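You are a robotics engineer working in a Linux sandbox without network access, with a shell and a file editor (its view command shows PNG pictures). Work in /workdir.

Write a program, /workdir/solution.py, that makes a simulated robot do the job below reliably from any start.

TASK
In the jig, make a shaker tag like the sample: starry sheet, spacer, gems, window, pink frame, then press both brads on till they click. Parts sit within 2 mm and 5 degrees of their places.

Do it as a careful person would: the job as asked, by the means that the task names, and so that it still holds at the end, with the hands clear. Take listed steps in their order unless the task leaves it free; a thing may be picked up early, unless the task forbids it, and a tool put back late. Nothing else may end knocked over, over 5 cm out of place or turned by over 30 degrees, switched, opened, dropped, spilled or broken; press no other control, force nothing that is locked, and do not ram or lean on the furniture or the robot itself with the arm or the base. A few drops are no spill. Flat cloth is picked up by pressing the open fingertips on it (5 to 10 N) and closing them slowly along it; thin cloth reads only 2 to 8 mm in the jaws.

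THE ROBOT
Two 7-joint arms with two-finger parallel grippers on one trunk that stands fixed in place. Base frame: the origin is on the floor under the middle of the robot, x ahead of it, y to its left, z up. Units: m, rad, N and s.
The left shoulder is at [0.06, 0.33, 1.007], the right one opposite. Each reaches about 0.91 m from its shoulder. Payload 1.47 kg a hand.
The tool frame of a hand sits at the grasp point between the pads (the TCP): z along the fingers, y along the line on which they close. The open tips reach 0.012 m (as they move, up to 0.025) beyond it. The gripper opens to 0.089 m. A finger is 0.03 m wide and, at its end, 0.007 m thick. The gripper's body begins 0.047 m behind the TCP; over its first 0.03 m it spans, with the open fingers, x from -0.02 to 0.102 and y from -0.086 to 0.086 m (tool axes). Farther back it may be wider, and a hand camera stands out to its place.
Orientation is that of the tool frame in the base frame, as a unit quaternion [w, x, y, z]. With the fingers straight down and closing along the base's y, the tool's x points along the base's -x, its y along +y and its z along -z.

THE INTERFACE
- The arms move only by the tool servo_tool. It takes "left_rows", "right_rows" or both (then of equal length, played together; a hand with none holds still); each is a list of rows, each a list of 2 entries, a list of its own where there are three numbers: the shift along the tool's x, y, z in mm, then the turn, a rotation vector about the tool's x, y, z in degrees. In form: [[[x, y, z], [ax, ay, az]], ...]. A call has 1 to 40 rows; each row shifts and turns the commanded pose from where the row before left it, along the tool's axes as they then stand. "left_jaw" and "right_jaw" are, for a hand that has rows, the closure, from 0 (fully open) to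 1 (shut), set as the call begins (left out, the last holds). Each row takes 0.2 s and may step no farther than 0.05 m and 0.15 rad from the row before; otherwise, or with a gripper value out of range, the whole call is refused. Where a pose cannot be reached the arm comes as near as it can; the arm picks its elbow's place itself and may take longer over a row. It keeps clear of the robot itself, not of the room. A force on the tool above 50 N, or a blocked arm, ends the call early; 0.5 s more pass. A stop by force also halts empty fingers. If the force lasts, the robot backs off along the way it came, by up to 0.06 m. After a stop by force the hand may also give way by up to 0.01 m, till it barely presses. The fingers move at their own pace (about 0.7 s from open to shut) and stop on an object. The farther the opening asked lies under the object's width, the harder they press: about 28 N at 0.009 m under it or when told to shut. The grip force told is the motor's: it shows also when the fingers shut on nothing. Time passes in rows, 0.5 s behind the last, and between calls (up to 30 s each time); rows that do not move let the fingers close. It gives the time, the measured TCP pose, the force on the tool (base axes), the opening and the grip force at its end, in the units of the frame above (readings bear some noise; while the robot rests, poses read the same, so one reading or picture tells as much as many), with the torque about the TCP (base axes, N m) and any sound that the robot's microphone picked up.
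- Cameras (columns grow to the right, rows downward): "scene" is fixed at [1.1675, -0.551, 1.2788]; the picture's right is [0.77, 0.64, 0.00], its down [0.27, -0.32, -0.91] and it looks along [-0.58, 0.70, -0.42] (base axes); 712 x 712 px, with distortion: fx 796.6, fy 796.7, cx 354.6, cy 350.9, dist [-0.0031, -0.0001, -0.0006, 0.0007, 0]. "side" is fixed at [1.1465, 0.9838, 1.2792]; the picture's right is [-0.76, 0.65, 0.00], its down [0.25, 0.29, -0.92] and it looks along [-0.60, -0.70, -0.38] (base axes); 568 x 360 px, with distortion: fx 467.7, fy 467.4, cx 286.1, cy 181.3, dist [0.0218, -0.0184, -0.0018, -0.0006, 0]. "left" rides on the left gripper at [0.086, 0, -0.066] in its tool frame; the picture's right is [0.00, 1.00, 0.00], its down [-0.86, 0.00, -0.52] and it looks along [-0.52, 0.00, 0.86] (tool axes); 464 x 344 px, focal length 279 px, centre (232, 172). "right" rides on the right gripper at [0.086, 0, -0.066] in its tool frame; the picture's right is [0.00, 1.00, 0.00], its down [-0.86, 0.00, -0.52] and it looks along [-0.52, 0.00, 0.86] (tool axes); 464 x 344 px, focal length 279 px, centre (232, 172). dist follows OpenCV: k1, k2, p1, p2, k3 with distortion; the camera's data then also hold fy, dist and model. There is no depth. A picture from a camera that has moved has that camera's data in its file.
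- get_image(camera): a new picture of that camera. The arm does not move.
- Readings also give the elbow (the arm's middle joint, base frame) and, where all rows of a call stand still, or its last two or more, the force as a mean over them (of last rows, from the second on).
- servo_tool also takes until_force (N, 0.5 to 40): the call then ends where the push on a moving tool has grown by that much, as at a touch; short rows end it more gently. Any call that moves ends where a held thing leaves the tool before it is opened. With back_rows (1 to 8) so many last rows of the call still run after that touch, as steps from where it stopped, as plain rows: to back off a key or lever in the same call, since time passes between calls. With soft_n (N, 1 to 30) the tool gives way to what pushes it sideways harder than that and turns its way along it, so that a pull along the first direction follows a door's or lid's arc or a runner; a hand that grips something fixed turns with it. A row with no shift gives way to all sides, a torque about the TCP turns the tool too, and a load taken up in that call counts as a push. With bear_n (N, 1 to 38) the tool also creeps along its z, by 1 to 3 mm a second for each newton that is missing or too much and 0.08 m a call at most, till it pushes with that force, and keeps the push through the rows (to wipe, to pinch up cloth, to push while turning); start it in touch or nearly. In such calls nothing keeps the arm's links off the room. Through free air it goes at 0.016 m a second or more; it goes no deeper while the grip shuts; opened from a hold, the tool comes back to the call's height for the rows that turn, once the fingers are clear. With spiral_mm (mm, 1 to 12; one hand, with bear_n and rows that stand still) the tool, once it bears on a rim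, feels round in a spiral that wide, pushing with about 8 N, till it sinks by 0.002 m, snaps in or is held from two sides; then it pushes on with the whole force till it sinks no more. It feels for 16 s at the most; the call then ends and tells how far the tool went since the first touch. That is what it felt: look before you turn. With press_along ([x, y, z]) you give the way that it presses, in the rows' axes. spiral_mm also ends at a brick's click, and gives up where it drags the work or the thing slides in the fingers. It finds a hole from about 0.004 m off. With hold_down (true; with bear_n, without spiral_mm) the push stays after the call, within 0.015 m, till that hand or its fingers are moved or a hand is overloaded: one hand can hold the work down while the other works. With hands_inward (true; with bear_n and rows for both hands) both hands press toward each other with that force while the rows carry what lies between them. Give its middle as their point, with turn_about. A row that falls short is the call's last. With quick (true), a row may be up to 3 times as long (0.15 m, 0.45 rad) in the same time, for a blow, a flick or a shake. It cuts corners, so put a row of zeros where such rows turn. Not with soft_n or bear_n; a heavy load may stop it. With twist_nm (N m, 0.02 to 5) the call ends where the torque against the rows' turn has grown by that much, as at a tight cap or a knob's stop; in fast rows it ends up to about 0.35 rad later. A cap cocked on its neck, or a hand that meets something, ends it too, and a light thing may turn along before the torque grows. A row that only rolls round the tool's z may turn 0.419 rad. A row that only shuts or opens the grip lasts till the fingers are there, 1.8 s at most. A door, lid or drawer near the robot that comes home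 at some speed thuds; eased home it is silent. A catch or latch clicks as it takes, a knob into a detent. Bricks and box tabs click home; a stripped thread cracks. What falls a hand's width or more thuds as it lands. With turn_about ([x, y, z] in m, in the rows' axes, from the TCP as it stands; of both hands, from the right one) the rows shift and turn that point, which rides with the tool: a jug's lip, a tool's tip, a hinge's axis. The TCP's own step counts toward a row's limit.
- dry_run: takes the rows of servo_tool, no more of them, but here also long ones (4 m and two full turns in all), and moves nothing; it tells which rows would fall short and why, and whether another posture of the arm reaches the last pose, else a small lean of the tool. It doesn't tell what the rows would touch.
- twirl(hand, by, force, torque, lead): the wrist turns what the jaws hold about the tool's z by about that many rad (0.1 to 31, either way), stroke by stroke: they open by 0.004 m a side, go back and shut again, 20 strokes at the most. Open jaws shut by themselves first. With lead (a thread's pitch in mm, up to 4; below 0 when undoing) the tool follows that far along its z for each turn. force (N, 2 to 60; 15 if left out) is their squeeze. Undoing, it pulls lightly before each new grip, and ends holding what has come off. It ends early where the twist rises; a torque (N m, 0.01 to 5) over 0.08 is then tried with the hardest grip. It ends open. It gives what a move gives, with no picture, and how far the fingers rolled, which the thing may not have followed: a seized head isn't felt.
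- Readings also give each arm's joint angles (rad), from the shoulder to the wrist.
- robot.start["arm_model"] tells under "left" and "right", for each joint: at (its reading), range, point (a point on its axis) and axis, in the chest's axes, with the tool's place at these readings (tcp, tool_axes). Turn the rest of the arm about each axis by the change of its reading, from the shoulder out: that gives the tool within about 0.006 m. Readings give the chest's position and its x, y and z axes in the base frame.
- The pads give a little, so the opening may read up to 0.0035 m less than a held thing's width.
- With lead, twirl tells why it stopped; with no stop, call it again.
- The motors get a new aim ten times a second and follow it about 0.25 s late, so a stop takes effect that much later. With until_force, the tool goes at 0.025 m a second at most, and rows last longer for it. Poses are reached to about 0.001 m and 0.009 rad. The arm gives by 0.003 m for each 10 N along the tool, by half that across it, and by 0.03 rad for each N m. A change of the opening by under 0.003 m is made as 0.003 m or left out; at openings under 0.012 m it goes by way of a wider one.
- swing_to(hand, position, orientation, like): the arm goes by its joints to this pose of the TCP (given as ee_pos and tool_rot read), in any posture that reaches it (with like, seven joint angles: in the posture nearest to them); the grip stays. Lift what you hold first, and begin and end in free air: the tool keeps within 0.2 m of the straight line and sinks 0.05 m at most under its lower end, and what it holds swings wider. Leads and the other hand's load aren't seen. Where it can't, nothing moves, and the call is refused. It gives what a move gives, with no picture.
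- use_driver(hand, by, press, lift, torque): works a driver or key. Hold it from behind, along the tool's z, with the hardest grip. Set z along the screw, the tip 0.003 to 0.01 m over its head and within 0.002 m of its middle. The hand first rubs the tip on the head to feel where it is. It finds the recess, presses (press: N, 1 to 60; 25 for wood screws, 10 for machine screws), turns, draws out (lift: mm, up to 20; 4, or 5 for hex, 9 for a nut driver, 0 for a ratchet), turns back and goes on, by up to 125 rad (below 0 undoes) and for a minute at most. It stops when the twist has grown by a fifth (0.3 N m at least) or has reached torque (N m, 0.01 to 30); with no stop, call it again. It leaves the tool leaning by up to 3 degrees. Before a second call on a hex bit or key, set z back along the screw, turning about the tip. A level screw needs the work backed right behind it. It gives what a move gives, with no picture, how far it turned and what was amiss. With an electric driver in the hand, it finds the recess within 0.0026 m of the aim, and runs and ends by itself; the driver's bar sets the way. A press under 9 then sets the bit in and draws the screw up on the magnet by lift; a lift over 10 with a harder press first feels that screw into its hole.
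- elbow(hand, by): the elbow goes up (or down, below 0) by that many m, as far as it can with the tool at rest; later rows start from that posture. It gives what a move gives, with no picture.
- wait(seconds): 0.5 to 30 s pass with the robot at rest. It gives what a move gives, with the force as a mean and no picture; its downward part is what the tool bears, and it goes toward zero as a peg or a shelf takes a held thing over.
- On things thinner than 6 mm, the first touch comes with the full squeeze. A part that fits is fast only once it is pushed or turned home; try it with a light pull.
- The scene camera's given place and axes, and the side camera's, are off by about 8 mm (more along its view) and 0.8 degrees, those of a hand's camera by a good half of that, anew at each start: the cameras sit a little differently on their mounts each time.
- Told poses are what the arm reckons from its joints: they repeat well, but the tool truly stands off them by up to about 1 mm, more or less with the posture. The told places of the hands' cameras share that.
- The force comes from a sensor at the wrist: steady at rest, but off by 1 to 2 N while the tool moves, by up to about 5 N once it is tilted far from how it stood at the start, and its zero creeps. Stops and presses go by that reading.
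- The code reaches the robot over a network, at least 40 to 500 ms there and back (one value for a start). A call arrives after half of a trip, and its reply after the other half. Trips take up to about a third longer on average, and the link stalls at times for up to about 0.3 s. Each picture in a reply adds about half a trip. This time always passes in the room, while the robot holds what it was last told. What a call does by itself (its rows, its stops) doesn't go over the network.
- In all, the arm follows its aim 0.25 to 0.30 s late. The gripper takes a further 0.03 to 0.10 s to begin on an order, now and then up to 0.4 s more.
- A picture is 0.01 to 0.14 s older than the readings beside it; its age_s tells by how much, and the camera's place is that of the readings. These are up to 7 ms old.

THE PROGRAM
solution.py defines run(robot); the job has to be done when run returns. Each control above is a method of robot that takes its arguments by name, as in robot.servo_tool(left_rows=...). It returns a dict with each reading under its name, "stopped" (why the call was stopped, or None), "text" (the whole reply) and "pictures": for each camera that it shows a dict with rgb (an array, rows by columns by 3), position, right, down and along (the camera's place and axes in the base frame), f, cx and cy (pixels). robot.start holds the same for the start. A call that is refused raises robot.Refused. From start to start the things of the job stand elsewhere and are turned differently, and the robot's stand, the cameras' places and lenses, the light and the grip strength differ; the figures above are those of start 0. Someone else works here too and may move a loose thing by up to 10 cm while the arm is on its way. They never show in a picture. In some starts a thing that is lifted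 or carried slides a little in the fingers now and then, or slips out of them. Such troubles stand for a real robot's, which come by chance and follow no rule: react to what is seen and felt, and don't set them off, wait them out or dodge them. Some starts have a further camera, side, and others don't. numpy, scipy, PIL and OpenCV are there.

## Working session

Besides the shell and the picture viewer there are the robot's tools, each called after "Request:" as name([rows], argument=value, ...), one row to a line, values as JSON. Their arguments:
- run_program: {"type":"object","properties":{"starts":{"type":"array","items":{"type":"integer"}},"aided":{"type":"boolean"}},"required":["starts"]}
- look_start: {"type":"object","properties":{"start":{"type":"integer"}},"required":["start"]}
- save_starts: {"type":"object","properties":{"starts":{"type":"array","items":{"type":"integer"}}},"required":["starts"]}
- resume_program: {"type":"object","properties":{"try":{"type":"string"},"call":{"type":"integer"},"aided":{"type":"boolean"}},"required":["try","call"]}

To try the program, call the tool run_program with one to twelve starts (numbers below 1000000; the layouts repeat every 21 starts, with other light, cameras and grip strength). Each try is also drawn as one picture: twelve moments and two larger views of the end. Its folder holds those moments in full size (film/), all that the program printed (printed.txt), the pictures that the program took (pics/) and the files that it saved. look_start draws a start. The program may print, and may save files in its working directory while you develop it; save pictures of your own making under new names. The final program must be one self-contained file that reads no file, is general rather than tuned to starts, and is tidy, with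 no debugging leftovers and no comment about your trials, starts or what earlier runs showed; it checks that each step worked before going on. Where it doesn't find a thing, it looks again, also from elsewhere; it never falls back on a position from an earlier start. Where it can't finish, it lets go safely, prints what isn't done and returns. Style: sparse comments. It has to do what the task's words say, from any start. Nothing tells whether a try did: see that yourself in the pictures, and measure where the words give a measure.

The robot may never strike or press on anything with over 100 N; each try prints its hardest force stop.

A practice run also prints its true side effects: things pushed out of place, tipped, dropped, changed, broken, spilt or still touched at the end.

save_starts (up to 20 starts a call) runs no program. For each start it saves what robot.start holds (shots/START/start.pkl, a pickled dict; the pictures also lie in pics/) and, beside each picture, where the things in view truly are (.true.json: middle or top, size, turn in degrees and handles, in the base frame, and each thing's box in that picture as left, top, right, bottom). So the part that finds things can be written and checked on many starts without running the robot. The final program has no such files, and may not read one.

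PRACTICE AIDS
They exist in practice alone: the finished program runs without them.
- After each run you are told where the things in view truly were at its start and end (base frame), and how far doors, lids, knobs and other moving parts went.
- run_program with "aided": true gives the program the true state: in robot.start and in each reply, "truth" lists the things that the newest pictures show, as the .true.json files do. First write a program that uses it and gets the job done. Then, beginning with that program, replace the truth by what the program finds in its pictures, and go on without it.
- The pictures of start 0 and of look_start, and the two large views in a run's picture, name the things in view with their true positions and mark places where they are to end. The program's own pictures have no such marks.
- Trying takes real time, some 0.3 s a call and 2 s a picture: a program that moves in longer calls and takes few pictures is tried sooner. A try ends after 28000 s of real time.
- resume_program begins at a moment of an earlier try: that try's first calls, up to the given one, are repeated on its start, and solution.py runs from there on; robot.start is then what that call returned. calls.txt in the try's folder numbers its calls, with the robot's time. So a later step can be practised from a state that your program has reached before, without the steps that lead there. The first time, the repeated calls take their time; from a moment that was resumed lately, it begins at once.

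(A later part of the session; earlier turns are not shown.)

Request:
run_program(starts=[6,7,8])

```text
start 6: the program ran to its end; ended at 643 s after 374 calls; force stops 0; side effects: none; picture: runs/028_start6/film.png
truly, at the start (base frame, m): starry sheet middle [0.617, -0.265, 0.773], turned -77.0 degrees; thick spacer middle [0.587, 0.256, 0.778], turned -80.0 degrees; clear window middle [0.596, -0.177, 0.773], turned -77.0 degrees; front frame middle [0.603, 0.167, 0.773], turned -80.0 degrees; red gem middle [0.562, 0.086, 0.768], turned -80.0 degrees; gold gem middle [0.67, 0.106, 0.768], turned -80.0 degrees; green gem middle [0.616, 0.096, 0.768], turned -80.0 degrees; brass brad middle [0.604, -0.343, 0.769], turned -77.0 degrees; brass brad middle [0.663, -0.329, 0.769], turned -77.0 degrees; gem tray middle [0.6, 0.182, 0.765], turned -80.0 degrees; tag back middle [0.651, -0.03, 0.78], turned -90.0 degrees; tag jig middle [0.645, -0.03, 0.764], turned -90.0 degrees; brad tray middle [0.613, -0.25, 0.765], turned -77.0 degrees
truly, at the end (base frame, m): starry sheet middle [0.64, -0.031, 0.771], turned -90.0 degrees; thick spacer middle [0.639, -0.03, 0.778], turned -90.0 degrees; clear window middle [0.639, -0.03, 0.785], turned -90.0 degrees; front frame middle [0.64, -0.03, 0.787], turned -90.0 degrees; red gem middle [0.673, -0.03, 0.777], turned -96.0 degrees; gold gem middle [0.64, -0.031, 0.777], turned -83.0 degrees; green gem middle [0.606, -0.03, 0.777], turned -79.0 degrees; brass brad middle [0.578, -0.031, 0.795], turned -45.0 degrees; brass brad middle [0.7, -0.031, 0.795], turned -51.0 degrees; brad tray middle [0.613, -0.25, 0.765], turned -77.0 degrees; gem tray middle [0.601, 0.182, 0.765], turned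 -80.0 degrees
truly, parts that move: cover of the winter card turns from 0 (shut) to 170 (open) degrees: -0 at the start, -0 to -0 on the way, -0 at the end; press cover plate turns from 0 (shut) to 108 (open) degrees: 0 at the start, 0 to 0 on the way, 0 at the end; press bed slides from 0 (shut) to 250 (open) mm: 0 at the start, 0 to 0 on the way, 0 at the end; floating hinge of the press cover slides from 0 (shut) to 1 (open) mm: -0.3 at the start, -0.3 to -0.3 on the way, -0.3 at the end
Done: the tag is assembled and both brads clicked.

start 7: the program ran to its end; ended at 499 s after 385 calls; force stops 0; side effects: none; picture: runs/028_start7/film.png
truly, at the start (base frame, m): starry sheet middle [0.695, -0.175, 0.773], turned -83.0 degrees; thick spacer middle [0.671, 0.368, 0.778], turned -71.0 degrees; clear window middle [0.683, -0.086, 0.773], turned -83.0 degrees; front frame middle [0.7, 0.283, 0.773], turned -71.0 degrees; red gem middle [0.671, 0.196, 0.768], turned -71.0 degrees; gold gem middle [0.775, 0.231, 0.768], turned -71.0 degrees; green gem middle [0.723, 0.214, 0.768], turned -71.0 degrees; brass brad middle [0.674, -0.252, 0.769], turned -83.0 degrees; brass brad middle [0.734, -0.244, 0.769], turned -83.0 degrees; brad tray middle [0.693, -0.16, 0.765], turned -83.0 degrees
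truly, at the end (base frame, m): starry sheet middle [0.739, 0.07, 0.771], turned -90.0 degrees; thick spacer middle [0.739, 0.07, 0.778], turned -90.0 degrees; clear window middle [0.74, 0.07, 0.785], turned -90.0 degrees; front frame middle [0.74, 0.07, 0.787], turned -90.0 degrees; red gem middle [0.774, 0.07, 0.777], turned -85.0 degrees; gold gem middle [0.74, 0.069, 0.777], turned -83.0 degrees; green gem middle [0.706, 0.07, 0.777], turned -83.0 degrees; brass brad middle [0.8, 0.07, 0.795], turned -62.0 degrees; brass brad middle [0.678, 0.07, 0.795], turned -57.0 degrees; gem tray middle [0.695, 0.297, 0.765], turned -71.0 degrees
truly, parts that move: cover of the winter card turns from 0 (shut) to 170 (open) degrees: -0 at the start, -0 to -0 on the way, -0 at the end; press cover plate turns from 0 (shut) to 108 (open) degrees: 0 at the start, 0 to 0 on the way, 0 at the end; press bed slides from 0 (shut) to 250 (open) mm: 0 at the start, 0 to 0 on the way, 0 at the end
Done: the tag is assembled and both brads clicked.

start 8: the program ran to its end; ended at 439 s after 348 calls; force stops 0; side effects: none; picture: runs/028_start8/film.png
truly, at the start (base frame, m): starry sheet middle [0.703, -0.3, 0.773], turned -110.0 degrees; thick spacer middle [0.723, 0.249, 0.778], turned -97.0 degrees; clear window middle [0.733, -0.215, 0.773], turned -110.0 degrees; front frame middle [0.712, 0.159, 0.773], turned -97.0 degrees; red gem middle [0.649, 0.093, 0.768], turned -97.0 degrees; gold gem middle [0.758, 0.08, 0.768], turned -97.0 degrees; green gem middle [0.704, 0.087, 0.768], turned -97.0 degrees; brass brad middle [0.65, -0.359, 0.769], turned -110.0 degrees; brass brad middle [0.706, -0.379, 0.769], turned -110.0 degrees;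 gem tray middle [0.714, 0.174, 0.765], turned -97.0 degrees; tag back middle [0.751, -0.03, 0.78], turned -90.0 degrees; tag jig middle [0.745, -0.03, 0.764], turned -90.0 degrees
truly, at the end (base frame, m): starry sheet middle [0.739, -0.03, 0.771], turned -90.0 degrees; thick spacer middle [0.739, -0.03, 0.778], turned -90.0 degrees; clear window middle [0.739, -0.03, 0.785], turned -90.0 degrees; front frame middle [0.74, -0.03, 0.787], turned -90.0 degrees; red gem middle [0.773, -0.03, 0.777], turned -117.0 degrees; gold gem middle [0.739, -0.03, 0.777], turned -103.0 degrees; green gem middle [0.705, -0.03, 0.777], turned -103.0 degrees; brass brad middle [0.678, -0.03, 0.795], turned -76.0 degrees; brass brad middle [0.8, -0.03, 0.795], turned -78.0 degrees; brad tray middle [0.708, -0.286, 0.765], turned -110.0 degrees; gem tray middle [0.714, 0.174, 0.765], turned -97.0 degrees
truly, parts that move: cover of the winter card turns from 0 (shut) to 170 (open) degrees: -0 at the start, -0 to -0 on the way, -0 at the end; press cover plate turns from 0 (shut) to 108 (open) degrees: 0 at the start, 0 to 0 on the way, 0 at the end; press bed slides from 0 (shut) to 250 (open) mm: 0 at the start, 0 to 0 on the way, 0 at the end
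Done: the tag is assembled and both brads clicked.
```

```bash
cd /workdir && cat dev/build.sh && dev/build.sh final && wc -l solution.py && python3 -m py_compile solution.py && sed -n 1,330p solution.py
```

```text
#!/bin/bash
cd /workdir
if [ "$1" = final ]; then cat dev/p1_head.py dev/p2_vision.py dev/p3_hand.py dev/p4_job.py | grep -v '# dbg$' > solution.py
else cat dev/p1_head.py dev/p2_vision.py dev/p3_hand.py dev/p4_job.py dev/hook.py > solution.py; fi
python -m py_compile solution.py; rm -rf __pycache__
1127 solution.py
"""Assembles a shaker tag in its jig, guided by the two hand cameras.

Lengths are in mm and angles in degrees. Poses are 4x4 matrices in the base
frame. A flat part's frame lies on its top face, with x toward the pointed end.
"""
import collections
import copy
import itertools

import cv2
import numpy as np
from scipy.spatial.transform import Rotation

HALF_LENGTH, HALF_WIDTH, CHAMFER = 75.0, 28.0, 14.0
HOLE_X, HOLE_R, WELL_X, WELL_R = 61.0, 2.75, 34.0, 13.8
OUTLINE = np.array([(-HALF_LENGTH, -HALF_WIDTH), (HALF_LENGTH - CHAMFER, -HALF_WIDTH),
                    (HALF_LENGTH, CHAMFER - HALF_WIDTH), (HALF_LENGTH, HALF_WIDTH - CHAMFER),
                    (HALF_LENGTH - CHAMFER, HALF_WIDTH), (-HALF_LENGTH, HALF_WIDTH)])
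FULL_OPEN, FINGER_HALF_WIDTH = 89.0, 15.0
UP = np.array([0.0, 0.0, 1.0])
NOWHERE = np.empty((0, 3))


class Stuck(Exception):
    """The job cannot go on."""


class Slipped(Exception):
    """A part has left the fingers."""


# ---------------------------------------------------------------- poses

def frame(position=(0, 0, 0), rotation=np.eye(3)):
    pose = np.eye(4)
    pose[:3, :3], pose[:3, 3] = rotation, position
    return pose


def turned(axes, angles):
    return Rotation.from_euler(axes, angles, degrees=True).as_matrix()


def nudged(pose, change):
    """The pose shifted along and turned about its own axes."""
    return pose @ frame(change[:3], Rotation.from_rotvec(change[3:], degrees=True).as_matrix())


def shifted(pose, by):
    return frame(pose[:3, 3] + by, pose[:3, :3])


def carry(pose, points):
    return np.asarray(points, float) @ pose[:3, :3].T + pose[:3, 3]


def difference(a, b):
    """Shift and turn from pose a to pose b, in a's axes."""
    step = np.linalg.inv(a) @ b
    return np.r_[step[:3, 3], Rotation.from_matrix(step[:3, :3]).as_rotvec(degrees=True)]


def heading(pose):
    return np.degrees(np.arctan2(pose[1, 0], pose[0, 0]))


def slope(pose):
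    return np.degrees(np.arccos(np.clip(pose[2, 2], -1, 1)))


def attitude(yaw, lean):
    """Fingers down and leaning toward yaw, with the camera on that side."""
    return turned("ZYX", [yaw, -lean, 180])


def finger_length(opening):
    """How far the tips reach beyond the TCP; the fingers swing on links."""
    return np.sqrt(55.0 ** 2 - (opening / 2 - 9.0) ** 2) - 30.6


CAMERA_MOUNT = frame((86.5, 0, -66.6), turned("YZ", [-31.15, 90]))


# ---------------------------------------------------------------- the parts' shapes

def polygon_edge(corners, spacing=4.0):
    """Points along a counter-clockwise polygon, and their outward normals."""
    points, normals = [], []
    for a, b in zip(corners, np.roll(corners, -1, axis=0)):
        length = np.linalg.norm(b - a)
        along = np.linspace(2.5, length - 2.5, int(length / spacing))[:, None] / length
        points.append(a + along * (b - a))
        normals.append(np.tile([b[1] - a[1], a[0] - b[0]], (len(along), 1)) / length)
    return np.vstack(points), np.vstack(normals)


def circle(count):
    angles = np.arange(count) * 2 * np.pi / count
    return np.c_[np.cos(angles), np.sin(angles)]


def inset(margin):
    cut = margin * np.tan(np.pi / 8)
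    return OUTLINE + [(margin, margin), (-cut, margin), (-margin, cut),
                      (-margin, -cut), (-cut, -margin), (margin, -margin)]


class Shape:
    """Points on edges and the edges' directions there, with the inside on their left."""

    def edges(self, view, pose):
        """The points, and their outward normals in the picture."""
        way = view.pixels(carry(pose, self.points + 0.1 * self.tangents)) - view.pixels(carry(pose, self.points))
        return self.points, way[:, ::-1] * (-1, 1) / np.linalg.norm(way, axis=1)[:, None]


class Part:
    """A kind of part. Its colour is (log red/green, log blue/green) against white."""

    def __init__(self, name, colour, tolerance, thickness):
        self.name, self.colour, self.tolerance, self.thickness = name, colour, tolerance, thickness


class Layer(Part, Shape):
    width = 2 * HALF_WIDTH

    def __init__(self, *part, holes=False, wells=0.0, rim=0.0):
        super().__init__(*part)
        self.wells, self.rim = wells, rim
        self.gape, self.pinch = self.width + 14, self.width - (3 if self.thickness < 3 else 9)
        edges = [polygon_edge(OUTLINE)]
        if rim:
            points, normals = polygon_edge(inset(rim))
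            edges.append((points, -normals))
        rounds = [(x, HOLE_R, 8) for x in (-HOLE_X, HOLE_X) if holes]
        rounds += [(x, wells, 16) for x in (-WELL_X, 0, WELL_X) if wells]
        edges += [((x, 0) + radius * circle(count), -circle(count)) for x, radius, count in rounds]
        self.points, normals = (np.pad(np.vstack(rows), ((0, 0), (0, 1))) for rows in zip(*edges))
        self.tangents = np.cross(UP, normals)

    def stencil(self, yaw, cell):
        """Weights that sum to one on the part's face and to minus one beside it."""
        half = int(88 / cell)

        def filled(polygon):
            image = np.zeros((2 * half + 1,) * 2, np.uint8)
            corners = polygon @ turned("z", yaw)[:2, :2].T / cell + half
            return cv2.fillPoly(image, [np.round(16 * corners).astype(np.int32)], 255, cv2.LINE_AA, 4) / 255

        face, beside = filled(inset(1)), filled(inset(-7)) - filled(inset(-1))
        if self.rim:
            face, beside = face - filled(inset(self.rim)), beside + filled(inset(self.rim + 1)) - filled(inset(11))
        if self.wells:
            wells = sum(filled((x, 0) + self.wells * circle(24)) for x in (-WELL_X, 0, WELL_X))
            face, beside = face - wells, beside + 3 * wells
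        return (face / face.sum() - beside / beside.sum()).astype(np.float32)


class Round(Part):
    """A solid of revolution; its frame lies in the middle of its foot."""

    def __init__(self, name, colour, tolerance, profile):
        super().__init__(name, colour, tolerance, profile[-1][1])
        self.width, self.shoulder = 2 * profile[0][0], profile[1][1] * UP
        self.gape, self.pinch = self.width + 11, self.width - 10
        self.points = np.vstack([np.c_[radius * circle(48), np.full(48, z)] for radius, z in profile])

    def outline(self, view, pose):
        """Pixels on the outlines of the whole and of its head, and their outward normals."""
        pixels, normals = view.pixels(carry(pose, self.points)), circle(36)
        rims = [some[(some @ normals.T).argmax(axis=0)] for some in (pixels, pixels[48:])]
        return np.vstack(rims), np.vstack([normals, normals])


class Fingers(Shape):
    """The straight edges that the hand's camera sees of its wide open fingers."""

    def __init__(self):
        lines = [((15, 6.0, -1.05), (15, 3.3, -1.05), 5), ((11, 0.72, 0.33), (-9, 0.72, 0.33), 10),
                 ((-16.17, 0.72, -6), (-16.17, 0.72, -20), 10), ((15, 7.47, -11), (15, 7.47, -2), 8)]
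        points = np.vstack([np.linspace(*line) for line in lines]) + (0, FULL_OPEN / 2, finger_length(FULL_OPEN))
        tangents = np.vstack([np.tile(np.subtract(b, a) / np.linalg.norm(np.subtract(b, a)), (count, 1))
                              for a, b, count in lines])
        self.points = np.vstack([points, points * (1, -1, 1)])
        self.tangents = np.vstack([tangents, tangents * (-1, 1, -1)])


FINGERS = Fingers()
BACK = Layer("tag back", (0.17, -0.31), 0.12, 4.0)
STARRY = Layer("starry sheet", (-0.26, 0.46), 0.18, 2.0, holes=True)
SPACER = Layer("spacer", (0.0, 0.0), 0.08, 12.0, holes=True, wells=WELL_R)
WINDOW = Layer("window", (-0.26, 0.13), 0.11, 2.0, rim=5.0)
FRAME = Layer("pink frame", (0.42, 0.07), 0.14, 3.0, holes=True, wells=15.2)
GEM_PROFILE = [(9.8, 0), (9.8, 7), (5.5, 11)]
GEMS = [Round("red gem", (1.2, 0.1), 0.42, GEM_PROFILE), Round("gold gem", (0.3, -1.15), 0.36, GEM_PROFILE),
        Round("green gem", (-0.98, -0.54), 0.38, GEM_PROFILE)]
BRAD = Round("brad", (0.25, -1.15), 0.42, [(7.5, 0), (7.5, 8), (6.5, 9.8), (3.8, 11), (0.1, 11.5)])


# ---------------------------------------------------------------- seeing

class View:
    """A picture of a hand camera, with the tool's pose at that moment."""

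    def __init__(self, hand, picture):
        self.hand, self.focal = hand, picture["f"]
        self.centre = np.array([picture["cx"], picture["cy"]]) - 0.5
        axes = Rotation.from_matrix(np.transpose([picture[k] for k in ("right", "down", "along")]))
        self.tool = frame(1000 * np.array(picture["position"]), axes.as_matrix()) @ np.linalg.inv(CAMERA_MOUNT)
        self.rgb = cv2.GaussianBlur(np.asarray(picture["rgb"], np.float32), (0, 0), 0.7)
        self.size = np.array(self.rgb.shape[1::-1])
        self.light, self.logs = self.rgb[..., 1], np.log(self.rgb + 8)
        logs = np.log(cv2.GaussianBlur(self.rgb, (0, 0), 0.7) + 4)
        chroma = logs[..., [0, 2]] - logs[..., [1]]
        if hand.white is None:
            hand.white = np.median(chroma[self.light > np.median(self.light)], axis=0)
        self.chroma = chroma - hand.white
        self.hidden = np.zeros(self.light.shape, np.float32)
        self.cache = {}

    @property
    def camera(self):
        return self.tool @ self.hand.mount

    def pixels(self, points):
        camera = self.camera
        local = (np.atleast_2d(points) - camera[:3, 3]) @ camera[:3, :3]
        return self.focal * local[:, :2] / np.maximum(local[:, 2:], 1) + self.centre

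    def ray(self, pixel):
        return self.camera[:3, :3] @ np.r_[(np.asarray(pixel) - self.centre) / self.focal, 1]

    def point(self, pixel, height):
        origin, ray = self.camera[:3, 3], self.ray(pixel)
        return origin + ray * (height - origin[2]) / min(ray[2], -0.2)

    def hide(self, points):
        """Leaves out of account what lies behind the hull of these points."""
        hull = cv2.convexHull(np.round(self.pixels(points)).astype(np.int32))
        cv2.polylines(cv2.fillConvexPoly(self.hidden, hull, 1), [hull], True, 1, 9)

    def shows(self, pixels, margin=3):
        inside = ((pixels > margin) & (pixels < self.size - 1 - margin)).all(axis=1)
        return inside & (sample(self.hidden, pixels[None])[0] == 0)

    def scale(self, point):
        """Pixels per mm at this point."""
        return self.focal / max((point - self.camera[:3, 3]) @ self.camera[:3, 2], 20)

    def likeness(self, part):
        """From 0 to 1, how much each pixel has the part's colour."""
        if part not in self.cache:
            chroma = self.chroma
            if isinstance(part, Round):
                excess = np.linalg.norm(chroma, axis=2, keepdims=True) / np.linalg.norm(part.colour)
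                chroma = chroma / np.maximum(excess, 1)
            like = np.exp(-((chroma - part.colour) ** 2).sum(axis=2) / (2 * part.tolerance ** 2))
            if part is SPACER:
                brightest = cv2.blur(cv2.dilate(self.light, np.ones((21, 21))), (11, 11))
                like *= np.minimum(self.light / (0.9 * brightest + 1), 1) ** 3 * np.clip(self.light / 30 - 1, 0, 1)
            self.cache[part] = like.astype(np.float32)
        return self.cache[part]


def sample(image, pixels):
    pixels = np.asarray(pixels, np.float32)
    return cv2.remap(image, pixels[..., 0], pixels[..., 1], cv2.INTER_LINEAR)


def match_edges(view, part, pose, reach):
    """Finds the part's edges within reach (pixels) of where the pose puts them.

    Far searches go by colour, near ones by contrast, which is more exact.
    """
    points, normals = part.edges(view, pose)
    pixels = view.pixels(carry(pose, points))
    steps = np.arange(-reach - 1, reach + 1.1, 0.25)
    lines = pixels[:, None] + steps[:, None] * normals[:, None]
    like = view.likeness(part)
    if reach > 2:
        profile = sample(like, lines)
        strength = (profile[:, :-8] - profile[:, 8:]) * (1 - 0.4 * (steps[4:-4] / reach) ** 2)
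        steps, least = steps[4:-4], 0.12
    else:
        profile = sample(view.rgb, lines)
        strength = np.linalg.norm(profile[:, :-4] - profile[:, 4:], axis=2)
        steps, least = steps[2:-2], 3.0
    rows, best = np.arange(len(points)), strength.argmax(axis=1)
    inner = np.clip(best, 1, len(steps) - 2)
    before, peak, after = (strength[rows, inner + k] for k in (-1, 0, 1))
    offsets = steps[inner] + 0.125 * np.clip((before - after) / np.minimum(before - 2 * peak + after, -1e-6), -1, 1)
    found = pixels + offsets[:, None] * normals
    inside = sample(like, found[:, None] - np.array([[1.5], [2.5], [3.5]]) * normals[:, None]).max(axis=1)
    good = (best == inner) & (peak > least) & (inside > 0.25) & view.shows(found)
    return points[good], found[good], normals[good]


def misfit(view, pose, matches):
    points, found, normals = matches
    return ((view.pixels(carry(pose, points)) - found) * normals).sum(axis=1)


def solve(residuals, guess, spread, noise):
    """Robust least squares, with a prior of the given spread around zero."""
    guess, prior = np.array(guess, float), 1 / np.square(spread)
    for _ in range(4):
        errors = residuals(guess)
        slopes = np.array([residuals(guess + 0.01 * unit) - errors for unit in np.eye(len(guess))]) / 0.01
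        weighted = slopes / (noise ** 2 + errors ** 2)
        guess -= np.linalg.solve(weighted @ slopes.T + np.diag(prior), weighted @ errors + prior * guess)
    return guess


def fit(view, part, guess, spread, reach=5.0):
    """Refines a pose that is good to about reach (mm); also gives the share of edges that fit."""
    change = np.zeros(6)
    widest = max(reach * view.scale(guess[:3, 3]), 4)
    for window in (widest, widest, max(widest / 2, 3), 3, 1.5, 1.5):
        matches = match_edges(view, part, nudged(guess, change), window)
        if len(matches[0]) < 8:
            return guess, 0.0
        change = solve(lambda c: misfit(view, nudged(guess, c), matches), change, spread, window / 4)
    pose = nudged(guess, change)
    return pose, (abs(misfit(view, pose, matches)) < 0.8).sum() / len(part.edges(view, pose)[0])


def find_layer(view, part, height, near=None, cell=2.0):
    """Searches the whole picture for a layer that lies about level at this height."""
    corners = np.array([view.point(corner * view.size, height)[:2] for corner in np.ndindex(2, 2)])
    below = view.point(view.centre, height)[:2]
```

```bash
cd /workdir && sed -n 330,720p solution.py
```

```text
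    below = view.point(view.centre, height)[:2]
    low, high = np.maximum(corners.min(axis=0), below - 300), np.minimum(corners.max(axis=0), below + 300)
    grid = np.dstack(np.meshgrid(*(np.arange(a - 20, b + 20, cell) for a, b in zip(low, high))))
    pixels = view.pixels(np.c_[grid.reshape(-1, 2), np.full(grid.size // 2, height)]).reshape(grid.shape)
    top = sample(view.likeness(part), pixels)
    peaks = []
    for yaw in range(0, 360, 5):
        _, score, _, (column, row) = cv2.minMaxLoc(
            cv2.filter2D(top, -1, part.stencil(yaw, cell), borderType=cv2.BORDER_CONSTANT))
        peaks.append((score, yaw, *grid[row, column]))
    score, yaw, x, y = max(peaks)
    guesses = [frame((x, y, height), turned("z", yaw + flip)) for flip in (0, 180) if score > 0.2]
    guesses += [] if near is None else [near]
    return max((fit(view, part, guess, (10, 10, 8, 3, 3, 10)) for guess in guesses),
               key=lambda result: result[1], default=(None, 0.0))


def centroid(contour):
    moments = cv2.moments(contour)
    return np.array([moments["m10"], moments["m01"]]) / max(moments["m00"], 1e-6)


def pinpoint(view, part, guess, reach):
    """Slides a round part's outline, by up to reach (mm), to where the contrast across it is best."""
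    outline, normals = part.outline(view, guess)
    tangents = normals[:, ::-1] * (-1, 1)
    shift = np.zeros(2)
    for step, count in ((1.0, int(reach * view.scale(guess[:3, 3])) + 1), (0.2, 5)):
        shifts = shift + step * (np.array(list(np.ndindex(2 * count + 1, 2 * count + 1))) - count)
        pixels = outline + shifts[:, None]
        across, along = (np.linalg.norm(sample(view.logs, pixels + way) - sample(view.logs, pixels - way), axis=2)
                         for way in (normals, tangents))
        scores = (np.sqrt(across) - np.sqrt(along)).mean(axis=1)
        shift = shifts[scores.argmax()]
    head = guess[:3, 3] + part.shoulder
    return shifted(guess, view.point(view.pixels(head)[0] + shift, head[2]) - head), scores.max()


def looks_like(view, part, pose):
    """Whether the outline is filled with the part's colour, or a glint, and stands out by it."""
    outline, _ = part.outline(view, pose)
    middle = outline.mean(axis=0)
    rings = middle + np.array([0.2, 0.4, 0.6, 0.8, 1.35, 1.5])[:, None, None] * (outline - middle)
    like, light = sample(view.likeness(part), rings), sample(view.rgb, rings[:4]).max(axis=2)
    coloured = like[:4] > 0.3
    if coloured.mean() < 0.15 or not view.shows(outline, 0).all():
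        return False
    filled = coloured | (light > 1.1 * np.median(light[coloured]))
    return filled.mean() > 0.75 and like[2:4].mean() > like[4:].mean() + 0.2


def find_rounds(view, part, height, near=None):
    """All gems or brads of a kind that stand at about this height, the clearest first."""
    mask = cv2.morphologyEx((view.likeness(part) > 0.3).astype(np.uint8), cv2.MORPH_CLOSE, np.ones((3, 3)))
    guesses = [] if near is None else [near]
    for contour in cv2.findContours(mask, cv2.RETR_EXTERNAL, cv2.CHAIN_APPROX_SIMPLE)[0]:
        hull = cv2.convexHull(contour)
        area = cv2.contourArea(hull) + cv2.arcLength(hull, True) / 2
        guess = frame(view.point(centroid(hull), height + 6) - 6 * UP)
        if area > 30 and 0.3 < area / (np.pi * (view.scale(guess[:3, 3]) * part.width / 2) ** 2) < 2.4:
            guesses.append(guess)
    rival = {GEMS[1]: BRAD, BRAD: GEMS[1]}.get(part)
    found = []
    for guess in guesses:
        pose, score = pinpoint(view, part, guess, 4)
        lead = score - pinpoint(view, rival, guess, 4)[1] if rival else 0
        if score > 0.22 and looks_like(view, part, pose) and lead > -0.1:
            found.append((pose, score + 2 * lead))
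    return sorted(found, key=lambda result: -result[1])


def ledges(view, part, pose, height):
    """Points at this height on and behind straight edges close to a round part, such as a tray's rim."""
    grid = np.array([(part.width / 2 + gap, side, 0) for gap in range(-1, 18) for side in range(-26, 27, 2)])
    lines = []
    for yaw in range(0, 360, 4):
        points = carry(frame(np.r_[pose[:2, 3], height], turned("z", yaw)), grid)
        logs = sample(view.logs, view.pixels(points).reshape(19, 27, 2))
        across, along = (np.linalg.norm(np.gradient(logs, axis=axis), axis=2) for axis in (0, 1))
        scores = np.percentile(across - 2 * along, 55, axis=1)[1:13]
        lines.append((scores.max(), yaw, points[27 * (scores.argmax() + 1)::4]))
    return np.vstack([NOWHERE] + [points for score, yaw, points in lines if score > 0.05 and all(
        score >= other for other, way, _ in lines if np.cos(np.radians(way - yaw)) > 0.7)])


def triangulate(sightings):
    """Where the lines of sight to a round part meet, and by how much they miss."""
    rows, sides = [], []
    for view, pose in sightings:
        origin = view.camera[:3, 3] - 7 * UP
        ray = pose[:3, 3] - origin
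        rows.append(np.eye(3) - np.outer(ray, ray) / (ray @ ray))
        sides.append(rows[-1] @ origin)
    point, miss = np.linalg.lstsq(np.vstack(rows), np.hstack(sides), rcond=None)[:2]
    return point, np.sqrt(miss.sum())


def calibrate(hand, sightings):
    """Fits the camera's mount and the level tag back's pose to pictures from several sides.

    The fingertips, which stay dark in all pictures, give the camera's offset.
    Also gives the share of their edges that fit.
    """
    blend = copy.copy(sightings[0][0])
    blend.rgb = np.max([view.rgb for view, _ in sightings], axis=0)
    blend.cache = {FINGERS: np.clip(2 - 2.5 * blend.rgb[..., 1] / np.median(blend.rgb[..., 1]), 0, 1)}
    fingers, support = fit(blend, FINGERS, blend.tool, (8, 8, 8, 0.5, 0.5, 0.5), 9)
    matches = match_edges(blend, FINGERS, fingers, 1.5)
    seen = [np.linalg.inv(view.camera) @ pose for view, pose in sightings]
    guess = frame(sightings[0][1][:3, 3], turned("z", heading(sightings[0][1])))

    def residuals(change):
        hand.mount = nudged(CAMERA_MOUNT, change[:6])
        errors = [difference(nudged(guess, change[6:]), view.camera @ pose) / (0.7, 0.7, 0.7, 0.35, 0.35, 0.2)
                  for (view, _), pose in zip(sightings, seen)]
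        return np.concatenate(errors + [misfit(blend, blend.tool, matches) / 0.5])

    change = np.zeros(12)
    for noise in (30, 5, 1.5):
        change = solve(residuals, change, (8, 8, 8, 0.7, 0.7, 0.7, 50, 50, 50, 0.01, 0.01, 9), noise)
    residuals(change)
    return nudged(guess, change[6:]), support


def find_sample(view, lowest):
    """A pink face with three wells in a row, at any tilt and above the given height."""
    mask = (view.likeness(FRAME) > 0.3).astype(np.uint8)
    contours, nesting = cv2.findContours(mask, cv2.RETR_CCOMP, cv2.CHAIN_APPROX_NONE)
    holes = {}
    for index, contour in enumerate(contours):
        if nesting[0, index, 3] >= 0 and cv2.contourArea(contour) > 60:
            holes.setdefault(nesting[0, index, 3], []).append(contour)
    guesses = []
    for group in holes.values():
        for pair in itertools.permutations(sorted(group, key=cv2.contourArea)[-4:], 2):
            rays = [view.ray(centroid(hole)) for hole in pair]
            widths = [max(cv2.minAreaRect(hole)[1]) for hole in pair]
            depth = 2 * FRAME.wells * view.focal / np.mean(widths)
            if not 1.5 < depth * np.linalg.norm(rays[0] - rays[1]) / WELL_X < 2.4:
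                continue
            ahead = (rays[0] - rays[1]) / np.linalg.norm(rays[0] - rays[1])
            side = np.cross(ahead, rays[0]) / np.linalg.norm(np.cross(ahead, rays[0]))
            guesses.append(frame(view.camera[:3, 3] + depth * np.mean(rays, axis=0),
                                 np.c_[ahead, side, np.cross(ahead, side)]))
    found = []
    for pose in guesses:
        for reach in (7, 3):
            pose, support = fit(view, FRAME, pose, (10, 10, 20, 15, 15, 10), reach)
        corners = view.pixels(carry(pose, [(x, y, 0) for x in (-70, 70) for y in (-23, 23)]))
        square, pointed = sample(view.likeness(FRAME), corners.reshape(2, 2, 2)).mean(axis=1)
        if support > 0.5 and square > pointed + 0.15 and pose[2, 3] > lowest:
            found.append((pose, support))
    return max(found, key=lambda result: result[1], default=(None, 0))[0]


def gem_evidence(view, pose):
    """For each well of the sample, from the pointed end on, how much it shows of each gem's colour."""
    disc = np.vstack([radius * circle(4 * radius) for radius in range(1, 10)])
    hues = np.array([gem.colour for gem in GEMS])
    hues /= np.linalg.norm(hues, axis=1)[:, None]
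    rows = []
    for x in (WELL_X, 0, -WELL_X):
        chroma = sample(view.chroma, view.pixels(carry(pose, np.c_[disc + (x, 0), np.full(len(disc), -5)]))[None])[0]
        strength = np.linalg.norm(chroma, axis=1)[:, None]
        rows.append((np.minimum(strength, 0.4) * np.exp(8 * (chroma @ hues.T / (strength + 1e-6) - 1))).mean(axis=0))
    return np.array(rows)


# ---------------------------------------------------------------- arms

STILL = [[0, 0, 0], [0, 0, 0]]


class Hand:
    def __init__(self, robot, side):
        self.robot, self.side = robot, side
        self.outward = 1 if side == "left" else -1
        joints = 1000 * np.array(robot.start["arm_model"][side]["point"])
        self.shoulder = joints[0] + 1000 * np.array(robot.start["chest position"])
        self.span = np.linalg.norm(joints[3] - joints[0]) + np.linalg.norm(joints[4] - joints[3])
        self.mount, self.white = CAMERA_MOUNT, None
        self.back = None
        self.bias = np.zeros(3)
        self.clicks = 0
        self.read(robot.start)

    def read(self, reply):
        w, x, y, z = reply[self.side + "_tool_rot"]
        self.at = frame(1000 * np.array(reply[self.side + "_ee_pos"]) + self.bias,
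                        Rotation.from_quat([x, y, z, w]).as_matrix())
        self.opening = 1000 * reply[self.side + "_opening"]
        self.squeeze = reply[self.side + "_grip_force"]
        return self.listen(reply)

    def listen(self, reply):
        self.clicks += any(sound in line for line in reply["text"].splitlines() if line.startswith("heard")
                           for sound in ("snap", "click"))
        return reply

    def bearing(self, point):
        return np.degrees(np.arctan2(point[1] - self.shoulder[1], point[0] - self.shoulder[0]))

    def slack(self, pose):
        """How much the arm falls short of being stretched at this pose of the tool."""
        axis = pose[:3, 2]
        to_flange = pose[:3, 3] - 247 * axis - self.shoulder
        along = to_flange @ axis
        across = np.linalg.norm(to_flange - along * axis) - 76
        return self.span - np.hypot(along, across)

    def reaches(self, pose):
        return self.slack(pose) > 14

    def servo(self, rows, opening=None, **options):
        options[self.side + "_rows"] = rows
        if opening is not None:
            options[self.side + "_jaw"] = float(np.clip(1 - opening / FULL_OPEN, 0, 1))
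        return self.read(self.robot.servo_tool(**options))

    def move(self, goal, opening=None, step=30.0, **options):
        """Goes straight to the goal; tells whether it got there without a stop."""
        start, way = self.at, goal[:3, 3] - self.at[:3, 3]
        turn = difference(start, goal)[3:]
        count = int(np.clip(np.ceil(max(np.linalg.norm(way) / step, np.linalg.norm(turn) / 7)), 1, 40))
        rows = [[(nudged(start, np.r_[0, 0, 0, turn * k / count])[:3, :3].T @ way / count).tolist(),
                 (turn / count).tolist()] for k in range(count)]
        reply = self.servo(rows, opening, **options)
        return not reply["stopped"] and "out of reach" not in reply["text"]

    def rise(self, by, **options):
        return self.move(shifted(self.at, by * UP), **options)

    def grip(self, opening):
        self.servo([STILL] * 2, opening)

    def bear(self, force, play=2, sideways=0):
        """Pushes straight down, giving way to side forces above play."""
        self.servo([[[0, float(sideways) / 10, 0], [0, 0, 0]]] * 10,
                   bear_n=force, soft_n=play, press_along=(-self.at[2, :3]).tolist())

    def holds(self, part):
        return abs(self.opening - part.width + 0.5) < 1.7 and self.squeeze > 5

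    def swing(self, goal):
        x, y, z, w = Rotation.from_matrix(goal[:3, :3]).as_quat()
        elbow_up = [-self.outward * np.radians(self.bearing(goal[:3, 3])), 0.4, 0, 1.5, 0, 0.8, 0]
        try:
            self.read(self.robot.swing_to(hand=self.side, position=((goal[:3, 3] - self.bias) / 1000).tolist(),
                                          orientation=[w, x, y, z], like=elbow_up))
        except self.robot.Refused:
            return False
        return np.linalg.norm(self.at[:3, 3] - goal[:3, 3]) < 10

    def look(self):
        self.read(self.robot.wait(seconds=0.5))
        view = View(self, self.listen(self.robot.get_image(camera=self.side))["pictures"][self.side])
        self.bias = self.bias + view.tool[:3, 3] - self.at[:3, 3]
        self.at = view.tool
        return view

    def viewpoint(self, point, distance, yaw, lean=31.0):
        """The tool pose that has the point in the middle of the picture."""
        camera = frame(rotation=attitude(yaw, lean)) @ self.mount
        return frame(point - distance * camera[:3, 2] - camera[:3, 3], attitude(yaw, lean))

# ---------------------------------------------------------------- grips

def tip_height(tool, opening):
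    return carry(tool, [(x, 0, finger_length(opening)) for x in (-FINGER_HALF_WIDTH, FINGER_HALF_WIDTH)])[:, 2].min()


def fingertips(corner, lean, opening):
    """The tool pose that has the fingers' lowest edge at this point."""
    rotation = attitude(0, lean)
    return frame(corner - rotation @ (-FINGER_HALF_WIDTH, 0, finger_length(opening)), rotation)


def grasp(part, lean, along=0.0):
    """The tool's pose in the part's frame."""
    rise = np.tan(np.radians(lean))
    behind = min(FINGER_HALF_WIDTH, 2.5 / max(rise, 0.01))
    low = -min(part.thickness + 3.5, 8) if isinstance(part, Layer) else 3.5 - behind * rise
    return fingertips(np.array([along - behind, 0, low]), lean, part.width)


def crowding(tool, opening, obstacles):
    """How much these points on the bench are in the way of the open fingers' lower ends."""
    local = (obstacles - tool[:3, 3]) @ tool[:3, :3]
    beyond = [abs(local[:, 0]) - FINGER_HALF_WIDTH, abs(local[:, 1]) - opening / 2 - 9,
              local[:, 2] - finger_length(opening)]
    return np.linalg.norm(np.maximum(3 - np.linalg.norm(np.maximum(beyond, 0), axis=0), 0))


def distance(a, b):
    return np.linalg.norm(a[:2, 3] - b[:2, 3])


Plan = collections.namedtuple("Plan", "hand pose grasp seat")


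def alike(a, b):
    """Whether two plans bring the same hand to about the same pose."""
    change = difference(a.pose @ a.grasp, b.pose @ b.grasp)
    return a.hand is b.hand and np.linalg.norm(change[:3]) < 12 and np.linalg.norm(change[3:]) < 7


# ---------------------------------------------------------------- the job

BENCH = 760.0
TRAY, RIM, PEDESTAL, POST, CLEAR = -7.0, -3.5, 2.0, 25.0, 35.0  # heights over the tag back's face
LOOKOUTS = [(x, y) for x in (680, 560) for y in (270, -140, 70, -300, 430)]
CREEP, YIELD = 0.4, 0.8  # how far a gem moves ahead as it drops, and a leaning fingertip back as it presses
FEELERS = np.vstack([np.zeros((2, 2)), 1.1 * circle(6), 2.2 * circle(12)])


class Job:
    def __init__(self, robot):
        self.hands = [Hand(robot, side) for side in ("left", "right")]
        self.active = None
        self.level = BENCH + 10
        self.top, self.height = BACK, 0.0
        self.surveys = []
        self.places = {}
        self.vacated = []
        self.obstacles = {}
        self.settled = []
        self.picked_at = None
        self.undone = [part.name for part in (STARRY, SPACER, *GEMS, WINDOW, FRAME, BRAD, BRAD)]

    # Getting about

    def park(self, hand):
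        hand.swing(frame((520, 520 * hand.outward, self.level + 210), attitude(20 * hand.outward, 15)))

    def above(self, tool, opening, height=CLEAR):
        """The pose, raised if the fingertips would be under that height."""
        return shifted(tool, max(self.level + height - tip_height(tool, opening), 0) * UP)

    def lift(self, hand, height=CLEAR):
        return hand.move(self.above(hand.at, hand.opening, height), step=10)

    def stand_down(self):
        if self.active:
            self.lift(self.active, CLEAR + 60)
            self.park(self.active)
        self.active = None

    def go(self, hand, goal, opening=None):
        goal = self.above(goal, opening or hand.opening)
        if hand is not self.active:
            self.stand_down()
            self.active = hand
            hand.swing(self.above(goal, hand.opening, CLEAR + 70))
        elif tip_height(hand.at, hand.opening) < self.level + CLEAR - 3:
            self.lift(hand)
        if not hand.move(goal, opening):
            self.lift(hand, CLEAR + 70)
            hand.swing(self.above(goal, hand.opening, CLEAR + 70))
            hand.move(goal)

    def nearest_hand(self, point):
        return min(self.hands, key=lambda hand: np.linalg.norm(hand.shoulder - point))

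    def look_at(self, point, distance, turn=0, leans=(31, 40, 50, 60, 70), hand=None):
        hand = hand or self.nearest_hand(point)
        goals = [hand.viewpoint(point, distance, hand.bearing(point) / 2 + turn, lean) for lean in leans]
        self.go(hand, next((goal for goal in goals if hand.reaches(goal)), goals[-1]), FULL_OPEN)
        return hand.look()

    # Finding things

    def spot(self, view, part, near=None):
        """Poses of the loose parts of a kind in a picture."""
        if isinstance(part, Layer):
            height = self.level + (0 if part is BACK else PEDESTAL + part.thickness)
            pose, support = find_layer(view, part, height if near is None else near[2, 3], near)
            return [pose] if support > 0.5 and -16 < pose[2, 3] - self.level < 45 else []
        found = find_rounds(view, part, self.level + TRAY if near is None else near[2, 3], near)
        return [pose for pose, _ in found
                if all(np.linalg.norm(view.pixels(point) - view.pixels(pose[:3, 3] + 6 * UP)) > 12 * view.scale(point)
                       for point in self.settled)]

    def last_seen(self, part):
        poses = [self.places[part]] if part in self.places else []
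        for pose in (pose for view in self.surveys for pose in self.spot(view, part)):
            gone = [] if isinstance(part, Layer) else self.vacated
            if all(distance(pose, other) > 12 for other in poses + gone):
                poses.append(pose)
        return poses

    def sightings(self, part):
```

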